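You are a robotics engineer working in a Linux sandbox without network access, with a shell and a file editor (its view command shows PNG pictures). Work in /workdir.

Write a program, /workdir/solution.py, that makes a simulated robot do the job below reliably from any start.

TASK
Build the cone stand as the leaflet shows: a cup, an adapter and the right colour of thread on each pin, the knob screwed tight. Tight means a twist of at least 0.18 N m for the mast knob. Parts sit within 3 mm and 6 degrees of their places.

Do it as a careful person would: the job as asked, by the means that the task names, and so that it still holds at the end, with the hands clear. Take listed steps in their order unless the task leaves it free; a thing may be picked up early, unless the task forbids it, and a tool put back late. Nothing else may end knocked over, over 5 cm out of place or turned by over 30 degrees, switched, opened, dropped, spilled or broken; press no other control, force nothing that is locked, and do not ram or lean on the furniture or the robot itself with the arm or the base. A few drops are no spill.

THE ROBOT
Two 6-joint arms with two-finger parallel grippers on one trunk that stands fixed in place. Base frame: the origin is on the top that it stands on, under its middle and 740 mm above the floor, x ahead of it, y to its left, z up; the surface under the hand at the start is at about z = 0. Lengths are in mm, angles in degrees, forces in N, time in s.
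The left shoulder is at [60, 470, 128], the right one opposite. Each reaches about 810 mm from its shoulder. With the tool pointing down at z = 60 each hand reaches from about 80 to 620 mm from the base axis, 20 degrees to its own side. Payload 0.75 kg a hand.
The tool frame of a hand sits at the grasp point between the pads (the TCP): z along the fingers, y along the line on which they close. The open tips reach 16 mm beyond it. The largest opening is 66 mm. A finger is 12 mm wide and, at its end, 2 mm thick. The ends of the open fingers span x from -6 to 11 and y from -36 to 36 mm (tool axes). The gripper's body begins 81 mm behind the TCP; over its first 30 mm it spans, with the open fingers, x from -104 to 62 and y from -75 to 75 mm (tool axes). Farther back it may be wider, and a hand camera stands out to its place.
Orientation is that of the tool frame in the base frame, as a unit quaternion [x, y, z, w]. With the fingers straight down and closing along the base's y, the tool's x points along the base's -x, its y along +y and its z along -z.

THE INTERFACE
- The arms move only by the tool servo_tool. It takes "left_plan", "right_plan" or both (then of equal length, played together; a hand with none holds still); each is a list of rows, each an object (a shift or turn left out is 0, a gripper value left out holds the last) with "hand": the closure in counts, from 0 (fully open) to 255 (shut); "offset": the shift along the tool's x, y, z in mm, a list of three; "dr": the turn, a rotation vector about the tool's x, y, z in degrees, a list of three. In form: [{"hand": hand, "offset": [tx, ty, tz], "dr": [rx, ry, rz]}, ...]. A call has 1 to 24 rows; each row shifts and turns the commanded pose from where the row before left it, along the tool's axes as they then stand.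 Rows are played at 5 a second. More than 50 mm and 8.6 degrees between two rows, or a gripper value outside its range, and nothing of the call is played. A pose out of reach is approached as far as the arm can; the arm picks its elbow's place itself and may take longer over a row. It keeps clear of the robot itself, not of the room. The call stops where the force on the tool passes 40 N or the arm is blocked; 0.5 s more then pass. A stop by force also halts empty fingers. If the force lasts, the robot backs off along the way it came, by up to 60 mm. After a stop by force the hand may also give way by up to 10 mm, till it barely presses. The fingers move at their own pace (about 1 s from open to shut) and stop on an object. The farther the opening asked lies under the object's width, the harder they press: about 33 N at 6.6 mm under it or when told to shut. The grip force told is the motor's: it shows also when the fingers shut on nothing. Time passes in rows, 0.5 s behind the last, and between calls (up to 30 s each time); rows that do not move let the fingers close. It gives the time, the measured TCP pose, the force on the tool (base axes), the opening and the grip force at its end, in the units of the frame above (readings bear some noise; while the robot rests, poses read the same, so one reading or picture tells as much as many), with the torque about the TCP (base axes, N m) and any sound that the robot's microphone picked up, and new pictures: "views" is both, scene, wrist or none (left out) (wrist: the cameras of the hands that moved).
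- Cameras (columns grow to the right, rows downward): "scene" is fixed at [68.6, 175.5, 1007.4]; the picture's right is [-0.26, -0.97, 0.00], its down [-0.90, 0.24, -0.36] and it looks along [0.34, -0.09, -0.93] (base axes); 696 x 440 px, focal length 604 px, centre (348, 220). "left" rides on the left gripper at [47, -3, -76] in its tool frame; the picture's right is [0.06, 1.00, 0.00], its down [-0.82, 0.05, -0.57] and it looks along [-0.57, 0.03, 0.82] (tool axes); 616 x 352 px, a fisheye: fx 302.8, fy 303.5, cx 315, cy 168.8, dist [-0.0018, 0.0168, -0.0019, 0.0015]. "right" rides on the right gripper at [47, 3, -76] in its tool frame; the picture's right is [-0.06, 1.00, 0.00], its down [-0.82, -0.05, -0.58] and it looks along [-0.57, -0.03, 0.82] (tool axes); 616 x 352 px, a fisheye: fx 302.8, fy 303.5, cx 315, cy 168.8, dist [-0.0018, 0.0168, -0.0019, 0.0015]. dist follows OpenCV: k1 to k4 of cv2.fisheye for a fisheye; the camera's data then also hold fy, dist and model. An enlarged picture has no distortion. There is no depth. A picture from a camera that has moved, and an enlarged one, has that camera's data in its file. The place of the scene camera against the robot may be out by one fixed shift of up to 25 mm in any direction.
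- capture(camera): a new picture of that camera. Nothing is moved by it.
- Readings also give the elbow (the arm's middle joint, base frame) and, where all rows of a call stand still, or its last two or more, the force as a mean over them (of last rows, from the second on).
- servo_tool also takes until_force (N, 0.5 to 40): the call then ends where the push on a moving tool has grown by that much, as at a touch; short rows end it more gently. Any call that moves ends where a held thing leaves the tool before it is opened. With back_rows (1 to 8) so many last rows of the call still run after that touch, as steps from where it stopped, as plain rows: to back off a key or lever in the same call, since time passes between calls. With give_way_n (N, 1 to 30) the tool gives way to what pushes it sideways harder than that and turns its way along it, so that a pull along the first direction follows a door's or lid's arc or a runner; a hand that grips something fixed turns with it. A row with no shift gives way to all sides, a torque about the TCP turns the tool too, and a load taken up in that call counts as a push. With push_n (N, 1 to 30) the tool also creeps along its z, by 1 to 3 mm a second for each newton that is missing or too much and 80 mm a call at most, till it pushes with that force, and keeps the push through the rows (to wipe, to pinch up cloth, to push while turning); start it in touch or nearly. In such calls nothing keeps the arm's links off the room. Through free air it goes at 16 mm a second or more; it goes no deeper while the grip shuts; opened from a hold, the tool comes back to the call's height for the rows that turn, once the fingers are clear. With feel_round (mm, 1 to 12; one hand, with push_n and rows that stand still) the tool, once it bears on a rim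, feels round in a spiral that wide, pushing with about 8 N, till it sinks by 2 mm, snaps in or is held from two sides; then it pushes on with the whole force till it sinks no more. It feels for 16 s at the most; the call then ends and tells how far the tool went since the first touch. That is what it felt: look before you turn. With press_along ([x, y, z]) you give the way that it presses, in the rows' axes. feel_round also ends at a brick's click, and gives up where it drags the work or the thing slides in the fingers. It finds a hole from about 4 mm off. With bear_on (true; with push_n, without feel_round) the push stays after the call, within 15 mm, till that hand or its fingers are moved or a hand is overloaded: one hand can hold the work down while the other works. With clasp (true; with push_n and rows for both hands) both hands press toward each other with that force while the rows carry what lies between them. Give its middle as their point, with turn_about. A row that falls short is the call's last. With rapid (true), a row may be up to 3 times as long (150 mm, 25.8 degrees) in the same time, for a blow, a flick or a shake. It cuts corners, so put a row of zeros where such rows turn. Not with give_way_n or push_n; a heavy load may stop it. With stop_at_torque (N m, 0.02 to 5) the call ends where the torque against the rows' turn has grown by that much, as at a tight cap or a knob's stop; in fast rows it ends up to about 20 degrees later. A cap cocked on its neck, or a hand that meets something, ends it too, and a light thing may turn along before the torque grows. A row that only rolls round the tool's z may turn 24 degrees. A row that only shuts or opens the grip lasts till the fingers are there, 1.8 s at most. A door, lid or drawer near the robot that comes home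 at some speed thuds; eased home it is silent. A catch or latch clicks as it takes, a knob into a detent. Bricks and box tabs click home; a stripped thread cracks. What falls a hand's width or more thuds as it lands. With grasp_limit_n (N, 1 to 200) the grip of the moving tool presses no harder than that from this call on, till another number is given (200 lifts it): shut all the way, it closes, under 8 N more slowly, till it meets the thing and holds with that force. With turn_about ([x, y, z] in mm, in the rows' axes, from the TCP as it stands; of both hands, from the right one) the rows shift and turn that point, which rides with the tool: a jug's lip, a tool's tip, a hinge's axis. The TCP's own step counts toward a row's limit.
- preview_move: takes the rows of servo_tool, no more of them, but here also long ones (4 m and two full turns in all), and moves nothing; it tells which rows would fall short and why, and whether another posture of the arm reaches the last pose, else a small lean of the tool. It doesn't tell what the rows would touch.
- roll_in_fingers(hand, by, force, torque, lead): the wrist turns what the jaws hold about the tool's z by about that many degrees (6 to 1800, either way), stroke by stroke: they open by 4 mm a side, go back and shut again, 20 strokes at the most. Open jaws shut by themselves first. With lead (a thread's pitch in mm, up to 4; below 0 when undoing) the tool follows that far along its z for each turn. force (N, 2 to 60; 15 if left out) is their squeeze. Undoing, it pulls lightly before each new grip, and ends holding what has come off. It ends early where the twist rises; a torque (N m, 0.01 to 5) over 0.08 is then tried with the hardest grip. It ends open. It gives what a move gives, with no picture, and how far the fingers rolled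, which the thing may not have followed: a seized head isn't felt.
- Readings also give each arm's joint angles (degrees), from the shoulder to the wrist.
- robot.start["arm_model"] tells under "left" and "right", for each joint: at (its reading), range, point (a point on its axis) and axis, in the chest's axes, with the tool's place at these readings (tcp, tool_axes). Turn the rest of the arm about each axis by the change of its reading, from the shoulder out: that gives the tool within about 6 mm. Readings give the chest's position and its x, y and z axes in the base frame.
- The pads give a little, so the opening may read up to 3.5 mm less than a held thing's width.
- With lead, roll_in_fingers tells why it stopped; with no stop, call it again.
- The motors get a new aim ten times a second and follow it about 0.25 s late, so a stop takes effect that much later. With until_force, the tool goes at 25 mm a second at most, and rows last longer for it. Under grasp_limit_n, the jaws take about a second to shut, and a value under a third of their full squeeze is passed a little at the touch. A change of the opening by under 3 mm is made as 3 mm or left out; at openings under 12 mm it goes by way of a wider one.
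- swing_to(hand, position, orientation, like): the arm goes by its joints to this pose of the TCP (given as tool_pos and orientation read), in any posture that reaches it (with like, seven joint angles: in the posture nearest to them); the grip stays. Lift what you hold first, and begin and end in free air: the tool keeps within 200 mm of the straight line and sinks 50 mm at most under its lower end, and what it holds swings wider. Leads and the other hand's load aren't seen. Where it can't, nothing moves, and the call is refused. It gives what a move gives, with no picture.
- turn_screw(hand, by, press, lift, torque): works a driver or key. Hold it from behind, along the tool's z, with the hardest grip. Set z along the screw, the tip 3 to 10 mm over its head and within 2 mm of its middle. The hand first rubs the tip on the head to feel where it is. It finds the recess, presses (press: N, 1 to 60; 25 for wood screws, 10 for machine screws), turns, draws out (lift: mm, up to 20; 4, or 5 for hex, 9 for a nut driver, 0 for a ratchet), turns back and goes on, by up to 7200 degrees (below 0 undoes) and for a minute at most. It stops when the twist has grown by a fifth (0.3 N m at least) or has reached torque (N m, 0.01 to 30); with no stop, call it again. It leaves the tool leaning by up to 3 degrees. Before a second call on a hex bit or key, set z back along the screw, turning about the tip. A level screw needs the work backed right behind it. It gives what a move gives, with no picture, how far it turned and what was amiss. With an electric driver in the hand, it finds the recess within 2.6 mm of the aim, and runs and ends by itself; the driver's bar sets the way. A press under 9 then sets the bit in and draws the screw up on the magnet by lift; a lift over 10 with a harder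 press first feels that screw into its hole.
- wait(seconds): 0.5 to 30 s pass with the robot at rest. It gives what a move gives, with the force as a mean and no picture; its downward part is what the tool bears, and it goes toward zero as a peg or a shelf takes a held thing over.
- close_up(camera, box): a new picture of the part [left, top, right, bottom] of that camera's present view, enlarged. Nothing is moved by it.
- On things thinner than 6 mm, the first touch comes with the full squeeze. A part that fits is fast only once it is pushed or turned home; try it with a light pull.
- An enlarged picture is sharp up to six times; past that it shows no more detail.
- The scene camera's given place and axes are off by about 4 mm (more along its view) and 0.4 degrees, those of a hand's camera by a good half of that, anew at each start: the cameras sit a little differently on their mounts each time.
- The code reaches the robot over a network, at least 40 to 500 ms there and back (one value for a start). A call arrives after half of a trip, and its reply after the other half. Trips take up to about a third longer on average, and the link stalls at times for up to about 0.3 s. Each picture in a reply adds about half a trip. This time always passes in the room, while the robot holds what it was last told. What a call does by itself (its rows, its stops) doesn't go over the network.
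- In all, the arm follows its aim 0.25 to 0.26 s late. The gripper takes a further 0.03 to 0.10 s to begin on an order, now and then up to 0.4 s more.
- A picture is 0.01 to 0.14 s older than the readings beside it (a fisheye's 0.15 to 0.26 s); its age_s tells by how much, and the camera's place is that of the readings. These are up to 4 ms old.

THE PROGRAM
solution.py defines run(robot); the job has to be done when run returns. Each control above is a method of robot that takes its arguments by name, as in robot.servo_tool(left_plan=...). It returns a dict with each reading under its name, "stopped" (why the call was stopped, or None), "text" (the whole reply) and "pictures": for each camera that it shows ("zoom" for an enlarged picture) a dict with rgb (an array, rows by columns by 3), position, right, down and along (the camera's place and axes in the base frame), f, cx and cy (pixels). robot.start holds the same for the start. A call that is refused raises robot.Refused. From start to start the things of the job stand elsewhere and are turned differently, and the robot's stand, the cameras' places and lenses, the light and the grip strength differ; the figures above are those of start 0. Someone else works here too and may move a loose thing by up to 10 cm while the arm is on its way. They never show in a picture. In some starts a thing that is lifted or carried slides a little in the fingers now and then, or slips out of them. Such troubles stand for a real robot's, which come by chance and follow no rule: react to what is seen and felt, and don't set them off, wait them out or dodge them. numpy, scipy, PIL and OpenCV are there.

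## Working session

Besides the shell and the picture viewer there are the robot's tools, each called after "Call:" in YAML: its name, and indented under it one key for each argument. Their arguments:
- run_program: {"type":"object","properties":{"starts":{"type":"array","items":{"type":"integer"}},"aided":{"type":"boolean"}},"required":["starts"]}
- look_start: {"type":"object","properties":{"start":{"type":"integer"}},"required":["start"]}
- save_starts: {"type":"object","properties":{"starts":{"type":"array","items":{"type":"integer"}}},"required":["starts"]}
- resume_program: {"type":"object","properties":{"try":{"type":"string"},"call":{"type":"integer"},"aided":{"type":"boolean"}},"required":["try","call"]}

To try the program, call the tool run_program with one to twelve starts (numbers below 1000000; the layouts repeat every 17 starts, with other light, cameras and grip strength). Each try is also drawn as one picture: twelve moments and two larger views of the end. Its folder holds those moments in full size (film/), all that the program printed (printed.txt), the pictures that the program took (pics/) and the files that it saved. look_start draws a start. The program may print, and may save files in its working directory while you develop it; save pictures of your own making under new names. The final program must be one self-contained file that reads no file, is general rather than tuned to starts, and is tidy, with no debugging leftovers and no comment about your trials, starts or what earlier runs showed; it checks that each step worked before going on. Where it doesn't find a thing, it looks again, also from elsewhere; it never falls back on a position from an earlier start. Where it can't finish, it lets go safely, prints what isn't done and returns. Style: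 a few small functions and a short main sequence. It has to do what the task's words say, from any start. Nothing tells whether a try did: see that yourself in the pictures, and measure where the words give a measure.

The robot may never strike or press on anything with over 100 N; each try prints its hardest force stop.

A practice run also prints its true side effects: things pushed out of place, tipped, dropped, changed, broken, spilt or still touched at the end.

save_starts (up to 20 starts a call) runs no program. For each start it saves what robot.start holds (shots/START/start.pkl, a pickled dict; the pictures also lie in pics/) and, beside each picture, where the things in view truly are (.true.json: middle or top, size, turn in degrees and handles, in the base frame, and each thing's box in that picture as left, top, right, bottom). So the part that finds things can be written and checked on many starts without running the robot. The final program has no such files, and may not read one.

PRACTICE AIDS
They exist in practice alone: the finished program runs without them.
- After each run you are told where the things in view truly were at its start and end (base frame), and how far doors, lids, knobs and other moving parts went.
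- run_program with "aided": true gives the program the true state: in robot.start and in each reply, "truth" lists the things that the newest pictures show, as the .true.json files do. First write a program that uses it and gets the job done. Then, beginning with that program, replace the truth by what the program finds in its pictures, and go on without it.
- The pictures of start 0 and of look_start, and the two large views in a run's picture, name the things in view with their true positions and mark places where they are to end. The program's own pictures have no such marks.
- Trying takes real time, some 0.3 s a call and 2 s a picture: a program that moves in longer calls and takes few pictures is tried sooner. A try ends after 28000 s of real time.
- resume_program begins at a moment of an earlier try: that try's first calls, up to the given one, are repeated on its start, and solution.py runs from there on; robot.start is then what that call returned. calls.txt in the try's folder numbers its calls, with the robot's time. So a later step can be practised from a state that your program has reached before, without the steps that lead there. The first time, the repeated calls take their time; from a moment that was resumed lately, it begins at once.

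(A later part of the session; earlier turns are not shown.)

Call:
run_program:
  starts: [3400,3403,3404,3405,3406,3407,3409,3410,3411,3412,3414,3415]

```text
start 3400: the program ran to its end; ended at 1561 s after 782 calls; force stops 0; side effects: none; picture: runs/037_start3400/film.png
truly, at the start (base frame, mm): cone stand base middle [377.0, 150.0, 42.0], turned -90.0 degrees; spool cup middle [487.0, 355.0, 14.0], turned 90.0 degrees; cone adapter middle [322.0, 360.0, 26.0], turned 90.0 degrees; red embroidery cone middle [495.0, -225.0, 17.0], turned 168.0 degrees; spool cup middle [405.0, 355.0, 14.0], turned 90.0 degrees; cone adapter middle [254.0, 360.0, 26.0], turned 90.0 degrees; yellow embroidery cone middle [434.0, -40.0, 41.0], turned -78.0 degrees; spool cup middle [487.0, 435.0, 14.0], turned 90.0 degrees; cone adapter middle [322.0, 430.0, 26.0], turned 90.0 degrees; green embroidery cone middle [369.0, -119.0, 41.0], turned -89.0 degrees; spool cup middle [405.0, 435.0, 14.0], turned 90.0 degrees; cone adapter middle [254.0, 430.0, 26.0], turned 90.0 degrees; blue embroidery cone middle [367.0, -55.0, 41.0], turned 90.0 degrees; square mast middle [267.0, 146.0, 24.0], turned 127.0 degrees; thread guide bar middle [487.0, 150.0, 23.0], turned -90.0 degrees; mast knob middle [297.0, -79.0, 16.0], turned 25.0 degrees
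truly, at the end (base frame, mm): cone stand base middle [377.0, 150.0, 42.0], turned -90.0 degrees; spool cup middle [378.0, 201.0, 27.0], turned -164.0 degrees; cone adapter middle [378.0, 201.0, 42.0], turned 111.0 degrees; red embroidery cone middle [379.0, 263.0, 57.0], turned -123.0 degrees; spool cup middle [378.0, 264.0, 27.0], turned 23.0 degrees; cone adapter middle [378.0, 264.0, 42.0], turned 84.0 degrees; yellow embroidery cone middle [378.0, 201.0, 57.0], turned -77.0 degrees; spool cup middle [377.0, 35.0, 27.0], turned -44.0 degrees; cone adapter middle [377.0, 36.0, 42.0], turned 30.0 degrees; green embroidery cone middle [378.0, 96.0, 57.0], turned -49.0 degrees; spool cup middle [377.0, 98.0, 27.0], turned 144.0 degrees; cone adapter middle [377.0, 97.0, 42.0], turned 132.0 degrees; blue embroidery cone middle [377.0, 35.0, 57.0], turned 91.0 degrees; square mast middle [377.0, 150.0, 115.0], turned -2.0 degrees; thread guide bar middle [377.0, 150.0, 195.0], turned -90.0 degrees; mast knob middle [377.0, 150.0, 208.0], turned -77.0 degrees
Setback: the fingers did not get the cup.
Setback: a pose is out of reach.
The knob is tight, at 0.27 N m.

start 3403: the program ran to its end; ended at 1196 s after 668 calls; force stops 0; side effects: none; picture: runs/037_start3403/film.png
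truly, at the start (base frame, mm): cone stand base middle [377.0, 150.0, 42.0], turned -90.0 degrees; spool cup middle [487.0, 355.0, 14.0], turned 90.0 degrees; cone adapter middle [337.0, 328.0, 26.0], turned 69.0 degrees; red embroidery cone middle [470.0, -137.0, 41.0], turned 106.0 degrees; spool cup middle [405.0, 355.0, 14.0], turned 90.0 degrees; cone adapter middle [254.0, 360.0, 26.0], turned 90.0 degrees; yellow embroidery cone middle [494.0, -50.0, 41.0], turned -152.0 degrees; spool cup middle [487.0, 435.0, 14.0], turned 90.0 degrees; cone adapter middle [322.0, 430.0, 26.0], turned 90.0 degrees; green embroidery cone middle [374.0, -120.0, 41.0], turned -105.0 degrees; spool cup middle [405.0, 435.0, 14.0], turned 90.0 degrees; cone adapter middle [254.0, 430.0, 26.0], turned 90.0 degrees; blue embroidery cone middle [367.0, -55.0, 41.0], turned 90.0 degrees; square mast middle [267.0, 146.0, 24.0], turned 134.0 degrees; thread guide bar middle [487.0, 150.0, 23.0], turned -90.0 degrees; mast knob middle [213.0, 39.0, 16.0], turned 178.0 degrees
truly, at the end (base frame, mm): cone stand base middle [377.0, 150.0, 42.0], turned -90.0 degrees; spool cup middle [378.0, 264.0, 27.0], turned 15.0 degrees; cone adapter middle [378.0, 202.0, 42.0], turned 83.0 degrees; red embroidery cone middle [378.0, 264.0, 57.0], turned -165.0 degrees; spool cup middle [377.0, 202.0, 27.0], turned 150.0 degrees; cone adapter middle [377.0, 263.0, 42.0], turned 103.0 degrees; yellow embroidery cone middle [379.0, 202.0, 57.0], turned -121.0 degrees; spool cup middle [378.0, 98.0, 27.0], turned 135.0 degrees; cone adapter middle [378.0, 36.0, 42.0], turned 102.0 degrees; green embroidery cone middle [378.0, 98.0, 57.0], turned -92.0 degrees; spool cup middle [377.0, 35.0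, 27.0], turned 105.0 degrees; cone adapter middle [378.0, 98.0, 42.0], turned 109.0 degrees; blue embroidery cone middle [378.0, 36.0, 57.0], turned 93.0 degrees; square mast middle [377.0, 150.0, 115.0], turned -1.0 degrees; thread guide bar middle [377.0, 150.0, 195.0], turned -90.0 degrees; mast knob middle [377.0, 150.0, 208.0], turned 2.0 degrees
The knob is tight, at 0.28 N m.

start 3404: the program ran to its end; ended at 1224 s after 671 calls; force stops 0; side effects: none; picture: runs/037_start3404/film.png
truly, at the start (base frame, mm): cone stand base middle [377.0, 150.0, 42.0], turned -90.0 degrees; spool cup middle [487.0, 355.0, 14.0], turned 90.0 degrees; cone adapter middle [322.0, 360.0, 26.0], turned 90.0 degrees; red embroidery cone middle [436.0, -228.0, 17.0], turned 16.0 degrees; spool cup middle [405.0, 355.0, 14.0], turned 90.0 degrees; cone adapter middle [254.0, 360.0, 26.0], turned 90.0 degrees; yellow embroidery cone middle [480.0, -60.0, 41.0], turned 161.0 degrees; spool cup middle [487.0, 435.0, 14.0], turned 90.0 degrees; cone adapter middle [322.0, 430.0, 26.0], turned 90.0 degrees; green embroidery cone middle [363.0, -142.0, 41.0], turned 20.0 degrees; spool cup middle [405.0, 435.0, 14.0], turned 90.0 degrees; cone adapter middle [260.0, 443.0, 26.0], turned -134.0 degrees; blue embroidery cone middle [367.0, -55.0, 41.0], turned 90.0 degrees; square mast middle [267.0, 146.0, 24.0], turned 128.0 degrees; thread guide bar middle [487.0, 150.0, 23.0], turned -90.0 degrees; mast knob middle [213.0, -100.0, 16.0], turned 87.0 degrees
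truly, at the end (base frame, mm): cone stand base middle [377.0, 150.0, 42.0], turned -90.0 degrees; spool cup middle [377.0, 202.0, 27.0], turned -1.0 degrees; cone adapter middle [377.0, 264.0, 42.0], turned 129.0 degrees; red embroidery cone middle [378.0, 264.0, 57.0], turned 20.0 degrees; spool cup middle [377.0, 264.0, 27.0], turned 14.0 degrees; cone adapter middle [378.0, 203.0, 42.0], turned 114.0 degrees; yellow embroidery cone middle [378.0, 203.0, 57.0], turned -157.0 degrees; spool cup middle [377.0, 37.0, 27.0], turned -45.0 degrees; cone adapter middle [378.0, 98.0, 42.0], turned 42.0 degrees; green embroidery cone middle [378.0, 99.0, 57.0], turned 23.0 degrees; spool cup middle [378.0, 98.0, 27.0], turned -31.0 degrees; cone adapter middle [378.0, 36.0, 42.0], turned -107.0 degrees; blue embroidery cone middle [378.0, 35.0, 57.0], turned 103.0 degrees; square mast middle [377.0, 150.0, 115.0], turned -1.0 degrees; thread guide bar middle [377.0, 150.0, 195.0], turned -91.0 degrees; mast knob middle [377.0, 150.0, 208.0], turned -89.0 degrees
The knob is tight, at 0.28 N m.

start 3405: the program ran to its end; ended at 1459 s after 778 calls; force stops 0; side effects: none; picture: runs/037_start3405/film.png
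truly, at the start (base frame, mm): cone stand base middle [377.0, 150.0, 42.0], turned -90.0 degrees; spool cup middle [487.0, 355.0, 14.0], turned 90.0 degrees; cone adapter middle [322.0, 360.0, 26.0], turned 90.0 degrees; red embroidery cone middle [594.0, -142.0, 17.0], turned -86.0 degrees; spool cup middle [405.0, 355.0, 14.0], turned 90.0 degrees; cone adapter middle [254.0, 360.0, 26.0], turned 90.0 degrees; yellow embroidery cone middle [457.0, -55.0, 41.0], turned 90.0 degrees; spool cup middle [487.0, 435.0, 14.0], turned 90.0 degrees; cone adapter middle [322.0, 430.0, 26.0], turned 90.0 degrees; green embroidery cone middle [388.0, -254.0, 33.0], turned -53.0 degrees; spool cup middle [405.0, 435.0, 14.0], turned 90.0 degrees; cone adapter middle [254.0, 430.0, 26.0], turned 90.0 degrees; blue embroidery cone middle [367.0, -55.0, 41.0], turned 90.0 degrees; square mast middle [267.0, 146.0, 24.0], turned 134.0 degrees; thread guide bar middle [487.0, 150.0, 23.0], turned -90.0 degrees; mast knob middle [244.0, -64.0, 16.0], turned -122.0 degrees
truly, at the end (base frame, mm): cone stand base middle [377.0, 150.0, 42.0], turned -90.0 degrees; spool cup middle [378.0, 202.0, 27.0], turned 0.0 degrees; cone adapter middle [378.0, 263.0, 42.0], turned 84.0 degrees; red embroidery cone middle [378.0, 262.0, 57.0], turned -102.0 degrees; spool cup middle [378.0, 264.0, 27.0], turned 45.0 degrees; cone adapter middle [378.0, 202.0, 42.0], turned 105.0 degrees; yellow embroidery cone middle [379.0, 202.0, 57.0], turned 105.0 degrees; spool cup middle [377.0, 36.0, 27.0], turned -45.0 degrees; cone adapter middle [378.0, 98.0, 42.0], turned -25.0 degrees; green embroidery cone middle [378.0, 96.0, 57.0], turned 40.0 degrees; spool cup middle [377.0, 97.0, 27.0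], turned 135.0 degrees; cone adapter middle [377.0, 35.0, 42.0], turned 113.0 degrees; blue embroidery cone middle [377.0, 35.0, 57.0], turned 83.0 degrees; square mast middle [377.0, 150.0, 115.0], turned -2.0 degrees; thread guide bar middle [377.0, 150.0, 195.0], turned -91.0 degrees; mast knob middle [377.0, 150.0, 208.0], turned 88.0 degrees
Setback: the cup is not where it was.
The knob is tight, at 0.25 N m.

start 3406: the program ran to its end; ended at 1301 s after 617 calls; force stops 0; side effects: none; picture: runs/037_start3406/film.png
truly, at the start (base frame, mm): cone stand base middle [376.0, 137.0, 42.0], turned 79.0 degrees; spool cup middle [487.0, 355.0, 14.0], turned 90.0 degrees; cone adapter middle [322.0, 360.0, 26.0], turned 90.0 degrees; red embroidery cone middle [504.0, -99.0, 41.0], turned -168.0 degrees; spool cup middle [405.0, 355.0, 14.0], turned 90.0 degrees; cone adapter middle [254.0, 360.0, 26.0], turned 90.0 degrees; yellow embroidery cone middle [499.0, -29.0, 41.0], turned -48.0 degrees; spool cup middle [487.0, 435.0, 14.0], turned 90.0 degrees; cone adapter middle [322.0, 430.0, 26.0], turned 90.0 degrees; green embroidery cone middle [351.0, -120.0, 41.0], turned 110.0 degrees; spool cup middle [405.0, 435.0, 14.0], turned 90.0 degrees; cone adapter middle [254.0, 430.0, 26.0], turned 90.0 degrees; blue embroidery cone middle [367.0, -55.0, 41.0], turned 90.0 degrees; square mast middle [267.0, 146.0, 24.0], turned 123.0 degrees; thread guide bar middle [487.0, 150.0, 23.0], turned -90.0 degrees; mast knob middle [235.0, -22.0, 16.0], turned 41.0 degrees
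truly, at the end (base frame, mm): cone stand base middle [376.0, 137.0, 42.0], turned 79.0 degrees; spool cup middle [354.0, 26.0, 27.0], turned -176.0 degrees; cone adapter middle [366.0, 86.0, 42.0], turned 79.0 degrees; red embroidery cone middle [354.0, 25.0, 57.0], turned -149.0 degrees; spool cup middle [366.0, 86.0, 27.0], turned -25.0 degrees; cone adapter middle [354.0, 25.0, 42.0], turned 55.0 degrees; yellow embroidery cone middle [367.0, 84.0, 57.0], turned -57.0 degrees; spool cup middle [398.0, 249.0, 27.0], turned -41.0 degrees; cone adapter middle [398.0, 248.0, 42.0], turned 131.0 degrees; green embroidery cone middle [387.0, 187.0, 57.0], turned 179.0 degrees; spool cup middle [386.0, 188.0, 27.0], turned -41.0 degrees; cone adapter middle [386.0, 188.0, 42.0], turned 50.0 degrees; blue embroidery cone middle [398.0, 247.0, 57.0], turned 118.0 degrees; square mast middle [376.0, 137.0, 115.0], turned -13.0 degrees; thread guide bar middle [376.0, 137.0, 195.0], turned -102.0 degrees; mast knob middle [376.0, 137.0, 208.0], turned -39.0 degrees
The knob is tight, at 0.28 N m.

start 3407: the program ran to its end; ended at 1321 s after 672 calls; force stops 0; side effects: none; picture: runs/037_start3407/film.png
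truly, at the start (base frame, mm): cone stand base middle [377.0, 150.0, 42.0], turned -90.0 degrees; spool cup middle [487.0, 355.0, 14.0], turned 90.0 degrees; cone adapter middle [322.0, 360.0, 26.0], turned 90.0 degrees; red embroidery cone middle [582.0, -192.0, 17.0], turned -121.0 degrees; spool cup middle [405.0, 355.0, 14.0], turned 90.0 degrees; cone adapter middle [254.0, 360.0, 26.0], turned 90.0 degrees; yellow embroidery cone middle [434.0, -52.0, 41.0], turned -118.0 degrees; spool cup middle [487.0, 435.0, 14.0], turned 90.0 degrees; cone adapter middle [322.0, 430.0, 26.0], turned 90.0 degrees; green embroidery cone middle [367.0, -133.0, 41.0], turned 90.0 degrees; spool cup middle [405.0, 435.0, 14.0], turned 90.0 degrees; cone adapter middle [254.0, 430.0, 26.0], turned 90.0 degrees; blue embroidery cone middle [367.0, -55.0, 41.0], turned 90.0 degrees; square mast middle [267.0, 146.0, 24.0], turned 126.0 degrees; thread guide bar middle [487.0, 150.0, 23.0], turned -90.0 degrees; mast knob middle [263.0, 0.0, 16.0], turned -140.0 degrees
truly, at the end (base frame, mm): cone stand base middle [377.0, 150.0, 42.0], turned -90.0 degrees; spool cup middle [377.0, 202.0, 27.0], turned -165.0 degrees; cone adapter middle [377.0, 202.0, 42.0], turned 88.0 degrees; red embroidery cone middle [377.0, 263.0, 57.0], turned 105.0 degrees; spool cup middle [377.0, 264.0, 27.0], turned 45.0 degrees; cone adapter middle [377.0, 264.0, 42.0], turned 90.0 degrees; yellow embroidery cone middle [378.0, 202.0, 57.0], turned -43.0 degrees; spool cup middle [377.0, 98.0, 27.0], turned -30.0 degrees; cone adapter middle [377.0, 36.0, 42.0], turned 90.0 degrees; green embroidery cone middle [378.0, 97.0, 57.0], turned 105.0 degrees; spool cup middle [377.0, 36.0, 27.0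], turned -45.0 degrees; cone adapter middle [377.0, 98.0, 42.0], turned 109.0 degrees; blue embroidery cone middle [377.0, 35.0, 57.0], turned 87.0 degrees; square mast middle [377.0, 150.0, 115.0], turned -1.0 degrees; thread guide bar middle [377.0, 150.0, 195.0], turned -90.0 degrees; mast knob middle [377.0, 150.0, 208.0], turned 144.0 degrees
The knob is tight, at 0.28 N m.

start 3409: the program ran to its end; ended at 1248 s after 622 calls; force stops 0; side effects: none; picture: runs/037_start3409/film.png
truly, at the start (base frame, mm): cone stand base middle [377.0, 150.0, 42.0], turned -90.0 degrees; spool cup middle [487.0, 355.0, 14.0], turned 90.0 degrees; cone adapter middle [322.0, 360.0, 26.0], turned 90.0 degrees; red embroidery cone middle [486.0, -115.0, 41.0], turned 118.0 degrees; spool cup middle [405.0, 355.0, 14.0], turned 90.0 degrees; cone adapter middle [254.0, 360.0, 26.0], turned 90.0 degrees; yellow embroidery cone middle [457.0, -55.0, 41.0], turned 90.0 degrees; spool cup middle [487.0, 435.0, 14.0], turned 90.0 degrees; cone adapter middle [322.0, 430.0, 26.0], turned 90.0 degrees; green embroidery cone middle [379.0, -234.0, 17.0], turned -3.0 degrees; spool cup middle [405.0, 435.0, 14.0], turned 90.0 degrees; cone adapter middle [254.0, 430.0, 26.0], turned 90.0 degrees; blue embroidery cone middle [367.0, -55.0, 41.0], turned 90.0 degrees; square mast middle [267.0, 146.0, 24.0], turned 138.0 degrees; thread guide bar middle [487.0, 150.0, 23.0], turned -90.0 degrees; mast knob middle [243.0, -38.0, 16.0], turned -167.0 degrees
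truly, at the end (base frame, mm): cone stand base middle [377.0, 150.0, 42.0], turned -90.0 degrees; spool cup middle [378.0, 202.0, 27.0], turned -1.0 degrees; cone adapter middle [377.0, 264.0, 42.0], turned 104.0 degrees; red embroidery cone middle [377.0, 264.0, 57.0], turned 177.0 degrees; spool cup middle [377.0, 264.0, 27.0], turned 29.0 degrees; cone adapter middle [378.0, 202.0, 42.0], turned 89.0 degrees; yellow embroidery cone middle [378.0, 202.0, 57.0], turned 146.0 degrees; spool cup middle [377.0, 99.0, 27.0], turned -31.0 degrees; cone adapter middle [377.0, 36.0, 42.0], turned 22.0 degrees; green embroidery cone middle [378.0, 98.0, 57.0], turned 82.0 degrees; spool cup middle [377.0, 36.0, 27.0], turned -46.0 degrees; cone adapter middle [378.0, 98.0, 42.0], turned 113.0 degrees; blue embroidery cone middle [377.0, 35.0, 57.0], turned 88.0 degrees; square mast middle [377.0, 150.0, 115.0], turned -2.0 degrees; thread guide bar middle [377.0, 150.0, 195.0], turned -91.0 degrees; mast knob middle [377.0, 150.0, 208.0], turned 111.0 degrees
The knob is tight, at 0.27 N m.

start 3410: the program ran to its end; ended at 1356 s after 678 calls; force stops 0; side effects: none; picture: runs/037_start3410/film.png
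truly, at the start (base frame, mm): cone stand base middle [397.0, 154.0, 42.0], turned 80.0 degrees; spool cup middle [487.0, 355.0, 14.0], turned 90.0 degrees; cone adapter middle [322.0, 360.0, 26.0], turned 90.0 degrees; red embroidery cone middle [590.0, -107.0, 17.0], turned -109.0 degrees; spool cup middle [405.0, 355.0, 14.0], turned 90.0 degrees; cone adapter middle [254.0, 360.0, 26.0], turned 90.0 degrees; yellow embroidery cone middle [457.0, -55.0, 41.0], turned 90.0 degrees; spool cup middle [487.0, 435.0, 14.0], turned 90.0 degrees; cone adapter middle [322.0, 430.0, 26.0], turned 90.0 degrees; green embroidery cone middle [376.0, -126.0, 41.0], turned 123.0 degrees; spool cup middle [405.0, 435.0, 14.0], turned 90.0 degrees; cone adapter middle [254.0, 430.0, 26.0], turned 90.0 degrees; blue embroidery cone middle [367.0, -55.0, 41.0], turned 90.0 degrees; square mast middle [267.0, 146.0, 24.0], turned 167.0 degrees; thread guide bar middle [487.0, 150.0, 23.0], turned -90.0 degrees; mast knob middle [281.0, 5.0, 16.0], turned 30.0 degrees
truly, at the end (base frame, mm): cone stand base middle [397.0, 154.0, 42.0], turned 80.0 degrees; spool cup middle [388.0, 103.0, 27.0], turned -10.0 degrees; cone adapter middle [378.0, 41.0, 42.0], turned 79.0 degrees; red embroidery cone middle [378.0, 41.0, 57.0], turned -22.0 degrees; spool cup middle [377.0, 42.0, 27.0], turned 110.0 degrees; cone adapter middle [388.0, 102.0, 42.0], turned 58.0 degrees; yellow embroidery cone middle [387.0, 102.0, 57.0], turned 117.0 degrees; spool cup middle [417.0, 266.0, 27.0], turned -40.0 degrees; cone adapter middle [417.0, 266.0, 42.0], turned 135.0 degrees; green embroidery cone middle [408.0, 204.0, 57.0], turned 157.0 degrees; spool cup middle [407.0, 205.0, 27.0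], turned 125.0 degrees; cone adapter middle [407.0, 205.0, 42.0], turned 114.0 degrees; blue embroidery cone middle [418.0, 266.0, 57.0], turned 127.0 degrees; square mast middle [397.0, 154.0, 115.0], turned -12.0 degrees; thread guide bar middle [397.0, 154.0, 195.0], turned -99.0 degrees; mast knob middle [397.0, 154.0, 208.0], turned -56.0 degrees
The knob is tight, at 0.27 N m.

start 3411: the program ran to its end; ended at 1209 s after 637 calls; force stops 0; side effects: none; picture: runs/037_start3411/film.png
truly, at the start (base frame, mm): cone stand base middle [377.0, 150.0, 42.0], turned -90.0 degrees; spool cup middle [487.0, 355.0, 14.0], turned 90.0 degrees; cone adapter middle [322.0, 360.0, 26.0], turned 90.0 degrees; red embroidery cone middle [477.0, -138.0, 41.0], turned 21.0 degrees; spool cup middle [405.0, 355.0, 14.0], turned 90.0 degrees; cone adapter middle [254.0, 360.0, 26.0], turned 90.0 degrees; yellow embroidery cone middle [506.0, -28.0, 41.0], turned -151.0 degrees; spool cup middle [487.0, 435.0, 14.0], turned 90.0 degrees; cone adapter middle [322.0, 430.0, 26.0], turned 90.0 degrees; green embroidery cone middle [358.0, -192.0, 37.0], turned 36.0 degrees; spool cup middle [405.0, 435.0, 14.0], turned 90.0 degrees; cone adapter middle [254.0, 430.0, 26.0], turned 90.0 degrees; blue embroidery cone middle [367.0, -55.0, 41.0], turned 90.0 degrees; square mast middle [267.0, 146.0, 24.0], turned 139.0 degrees; thread guide bar middle [487.0, 150.0, 23.0], turned -90.0 degrees; mast knob middle [243.0, 7.0, 16.0], turned -33.0 degrees
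truly, at the end (base frame, mm): cone stand base middle [377.0, 150.0, 42.0], turned -90.0 degrees; spool cup middle [378.0, 202.0, 27.0], turned -164.0 degrees; cone adapter middle [377.0, 202.0, 42.0], turned 87.0 degrees; red embroidery cone middle [377.0, 263.0, 57.0], turned 130.0 degrees; spool cup middle [377.0, 265.0, 27.0], turned 152.0 degrees; cone adapter middle [377.0, 264.0, 42.0], turned 86.0 degrees; yellow embroidery cone middle [378.0, 202.0, 57.0], turned -119.0 degrees; spool cup middle [377.0, 36.0, 27.0], turned 122.0 degrees; cone adapter middle [377.0, 36.0, 42.0], turned 103.0 degrees; green embroidery cone middle [376.0, 98.0, 57.0], turned 86.0 degrees; spool cup middle [377.0, 98.0, 27.0], turned 136.0 degrees; cone adapter middle [377.0, 98.0, 42.0], turned 108.0 degrees; blue embroidery cone middle [377.0, 35.0, 57.0], turned 90.0 degrees; square mast middle [377.0, 150.0, 115.0], turned 0.0 degrees; thread guide bar middle [377.0, 150.0, 195.0], turned -90.0 degrees; mast knob middle [377.0, 150.0, 208.0], turned -134.0 degrees
The knob is tight, at 0.27 N m.

start 3412: the program ran to its end; ended at 1196 s after 658 calls; force stops 0; side effects: none; picture: runs/037_start3412/film.png
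truly, at the start (base frame, mm): cone stand base middle [377.0, 100.0, 42.0], turned -90.0 degrees; spool cup middle [487.0, 305.0, 14.0], turned 90.0 degrees; cone adapter middle [322.0, 310.0, 26.0], turned 90.0 degrees; red embroidery cone middle [514.0, -180.0, 41.0], turned -160.0 degrees; spool cup middle [405.0, 305.0, 14.0], turned 90.0 degrees; cone adapter middle [254.0, 310.0, 26.0], turned 90.0 degrees; yellow embroidery cone middle [432.0, -119.0, 41.0], turned -62.0 degrees; spool cup middle [487.0, 385.0, 14.0], turned 90.0 degrees; cone adapter middle [322.0, 380.0, 26.0], turned 90.0 degrees; green embroidery cone middle [370.0, -215.0, 41.0], turned -18.0 degrees; spool cup middle [405.0, 385.0, 14.0], turned 90.0 degrees; cone adapter middle [254.0, 380.0, 26.0], turned 90.0 degrees; blue embroidery cone middle [364.0, -119.0, 41.0], turned -27.0 degrees; square mast middle [267.0, 96.0, 24.0], turned 131.0 degrees; thread guide bar middle [487.0, 100.0, 23.0], turned -90.0 degrees; mast knob middle [259.0, -162.0, 16.0], turned -5.0 degrees
truly, at the end (base frame, mm): cone stand base middle [377.0, 100.0, 42.0], turned -90.0 degrees; spool cup middle [377.0, 152.0, 27.0], turned -163.0 degrees; cone adapter middle [378.0, 214.0, 42.0], turned 46.0 degrees; red embroidery cone middle [379.0, 213.0, 57.0], turned -40.0 degrees; spool cup middle [378.0, 215.0, 27.0], turned 151.0 degrees; cone adapter middle [377.0, -14.0, 42.0], turned 82.0 degrees; yellow embroidery cone middle [379.0, 152.0, 57.0], turned -12.0 degrees; spool cup middle [377.0, 48.0, 27.0], turned 122.0 degrees; cone adapter middle [378.0, 48.0, 42.0], turned 101.0 degrees; green embroidery cone middle [379.0, 47.0, 57.0], turned 59.0 degrees; spool cup middle [378.0, -14.0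, 27.0], turned -44.0 degrees; cone adapter middle [378.0, 152.0, 42.0], turned 110.0 degrees; blue embroidery cone middle [378.0, -15.0, 57.0], turned 13.0 degrees; square mast middle [377.0, 100.0, 115.0], turned -1.0 degrees; thread guide bar middle [377.0, 100.0, 195.0], turned -90.0 degrees; mast knob middle [377.0, 100.0, 208.0], turned -134.0 degrees
The knob is tight, at 0.27 N m.

start 3414: the program ran to its end; ended at 1395 s after 703 calls; force stops 0; side effects: none; picture: runs/037_start3414/film.png
truly, at the start (base frame, mm): cone stand base middle [377.0, 150.0, 42.0], turned -90.0 degrees; spool cup middle [487.0, 355.0, 14.0], turned 90.0 degrees; cone adapter middle [322.0, 360.0, 26.0], turned 90.0 degrees; red embroidery cone middle [489.0, -165.0, 41.0], turned 34.0 degrees; spool cup middle [405.0, 355.0, 14.0], turned 90.0 degrees; cone adapter middle [254.0, 360.0, 26.0], turned 90.0 degrees; yellow embroidery cone middle [487.0, -59.0, 41.0], turned -177.0 degrees; spool cup middle [487.0, 435.0, 14.0], turned 90.0 degrees; cone adapter middle [322.0, 430.0, 26.0], turned 90.0 degrees; green embroidery cone middle [372.0, -168.0, 41.0], turned 175.0 degrees; spool cup middle [405.0, 435.0, 14.0], turned 90.0 degrees; cone adapter middle [254.0, 430.0, 26.0], turned 90.0 degrees; blue embroidery cone middle [367.0, -55.0, 41.0], turned 90.0 degrees; square mast middle [267.0, 146.0, 24.0], turned 137.0 degrees; thread guide bar middle [487.0, 150.0, 23.0], turned -90.0 degrees; mast knob middle [191.0, 46.0, 13.0], turned 102.0 degrees
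truly, at the end (base frame, mm): cone stand base middle [377.0, 150.0, 42.0], turned -90.0 degrees; cone adapter middle [377.0, 263.0, 42.0], turned 91.0 degrees; red embroidery cone middle [377.0, 264.0, 57.0], turned 112.0 degrees; spool cup middle [377.0, 264.0, 27.0], turned 30.0 degrees; cone adapter middle [377.0, 201.0, 42.0], turned 85.0 degrees; spool cup middle [377.0, 36.0, 27.0], turned -45.0 degrees; cone adapter middle [377.0, 97.0, 42.0], turned 31.0 degrees; green embroidery cone middle [378.0, 97.0, 57.0], turned -121.0 degrees; spool cup middle [377.0, 97.0, 27.0], turned -46.0 degrees; cone adapter middle [377.0, 36.0, 42.0], turned 95.0 degrees; blue embroidery cone middle [378.0, 34.0, 57.0], turned 91.0 degrees; square mast middle [377.0, 150.0, 115.0], turned -2.0 degrees; thread guide bar middle [377.0, 150.0, 195.0], turned -90.0 degrees; mast knob middle [377.0, 150.0, 208.0], turned -79.0 degrees; red napkin middle [287.0, 572.0, 22.0], its own corners [[207.0, 659.0, 4.0], [227.0, 491.0, 21.0], [373.0, 495.0, 6.0], [367.0, 652.0, 4.0]], 40% lying open; napkin tray middle [377.0, 575.0, 20.0], turned -90.0 degrees
Setback: the cup is not where it was.
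The knob is tight, at 0.28 N m.

start 3415: the program ran to its end; ended at 1617 s after 773 calls; force stops 0; side effects: none; picture: runs/037_start3415/film.png
truly, at the start (base frame, mm): cone stand base middle [377.0, 50.0, 42.0], turned -90.0 degrees; spool cup middle [487.0, 255.0, 14.0], turned 90.0 degrees; cone adapter middle [322.0, 260.0, 26.0], turned 90.0 degrees; red embroidery cone middle [463.0, -246.0, 41.0], turned 128.0 degrees; spool cup middle [405.0, 255.0, 14.0], turned 90.0 degrees; cone adapter middle [254.0, 260.0, 26.0], turned 90.0 degrees; yellow embroidery cone middle [457.0, -155.0, 41.0], turned 90.0 degrees; spool cup middle [487.0, 335.0, 14.0], turned 90.0 degrees; cone adapter middle [322.0, 330.0, 26.0], turned 90.0 degrees; green embroidery cone middle [367.0, -233.0, 41.0], turned 90.0 degrees; spool cup middle [405.0, 335.0, 14.0], turned 90.0 degrees; cone adapter middle [254.0, 330.0, 26.0], turned 90.0 degrees; blue embroidery cone middle [367.0, -155.0, 41.0], turned 90.0 degrees; square mast middle [267.0, 46.0, 24.0], turned 130.0 degrees; thread guide bar middle [487.0, 50.0, 23.0], turned -90.0 degrees; mast knob middle [213.0, -87.0, 16.0], turned 171.0 degrees
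truly, at the end (base frame, mm): cone stand base middle [378.0, 50.0, 42.0], turned -90.0 degrees; spool cup middle [378.0, 102.0, 27.0], turned -180.0 degrees; cone adapter middle [378.0, 164.0, 42.0], turned 112.0 degrees; red embroidery cone middle [379.0, 164.0, 57.0], turned -144.0 degrees; spool cup middle [378.0, 164.0, 27.0], turned 9.0 degrees; cone adapter middle [378.0, 102.0, 42.0], turned 92.0 degrees; yellow embroidery cone middle [379.0, 102.0, 57.0], turned 177.0 degrees; spool cup middle [379.0, -64.0, 27.0], turned -30.0 degrees; cone adapter middle [379.0, -64.0, 42.0], turned -60.0 degrees; green embroidery cone middle [379.0, -2.0, 57.0], turned 153.0 degrees; spool cup middle [379.0, -2.0, 27.0], turned -45.0 degrees; cone adapter middle [379.0, -2.0, 42.0], turned 31.0 degrees; blue embroidery cone middle [379.0, -64.0, 57.0], turned 69.0 degrees; square mast middle [269.0, -34.0, 21.0], turned -179.0 degrees; thread guide bar middle [188.0, -41.0, 14.0], turned -85.0 degrees; mast knob middle [171.0, -42.0, 13.0], turned 96.0 degrees
Setback: the fingers did not get the adapter.
Setback: a move was stopped: stopped in row 5 (left hand): the held thing left the tool; the commanded pose is now the measured one.
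Setback: the base is not where it was.
Setback: a move was stopped: stopped in row 18 (left hand): the held thing left the tool; the commanded pose is now the measured one.
Setback: a part did not stay where it was put.
Setback: a pose is out of reach.
Setback: a pose is out of reach.
Setback: a pose is out of reach.
Setback: a pose is out of reach.
Setback: a pose is out of reach.
Setback: a pose is out of reach.
Setback: a pose is out of reach.
Gave up, as a pose is out of reach. Not done: knob
```

```bash
cd /workdir; ls; ls runs | tail -30; cat runs/037_start3415/printed.txt; wc -l src/*.py
```

```text
__pycache__
dev
pics
runs
shots
solution.py
src
start0
035_start159
035_start160
035_start161
035_start162
035_start163
035_start164
036_start123456
036_start165
036_start166
036_start167
036_start168
036_start169
036_start2312
036_start40017
036_start500005
036_start654321
036_start77777
036_start999999
037_start3400
037_start3403
037_start3404
037_start3405
037_start3406
037_start3407
037_start3409
037_start3410
037_start3411
037_start3412
037_start3414
037_start3415
Setback: the fingers did not get the adapter.
Setback: a move was stopped: stopped in row 5 (left hand): the held thing left the tool; the commanded pose is now the measured one.
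Setback: the base is not where it was.
Setback: a move was stopped: stopped in row 18 (left hand): the held thing left the tool; the commanded pose is now the measured one.
Setback: a part did not stay where it was put.
Setback: a pose is out of reach.
Setback: a pose is out of reach.
Setback: a pose is out of reach.
Setback: a pose is out of reach.
Setback: a pose is out of reach.
Setback: a pose is out of reach.
Setback: a pose is out of reach.
Gave up, as a pose is out of reach. Not done: knob
   80 src/a_geom.py
  267 src/b_arm.py
   99 src/c_shapes.py
  117 src/d_parts.py
  175 src/e_vision.py
  281 src/f_cell.py
  169 src/g_work.py
  276 src/h_job.py
   49 src/z_dev.py
 1513 total
```

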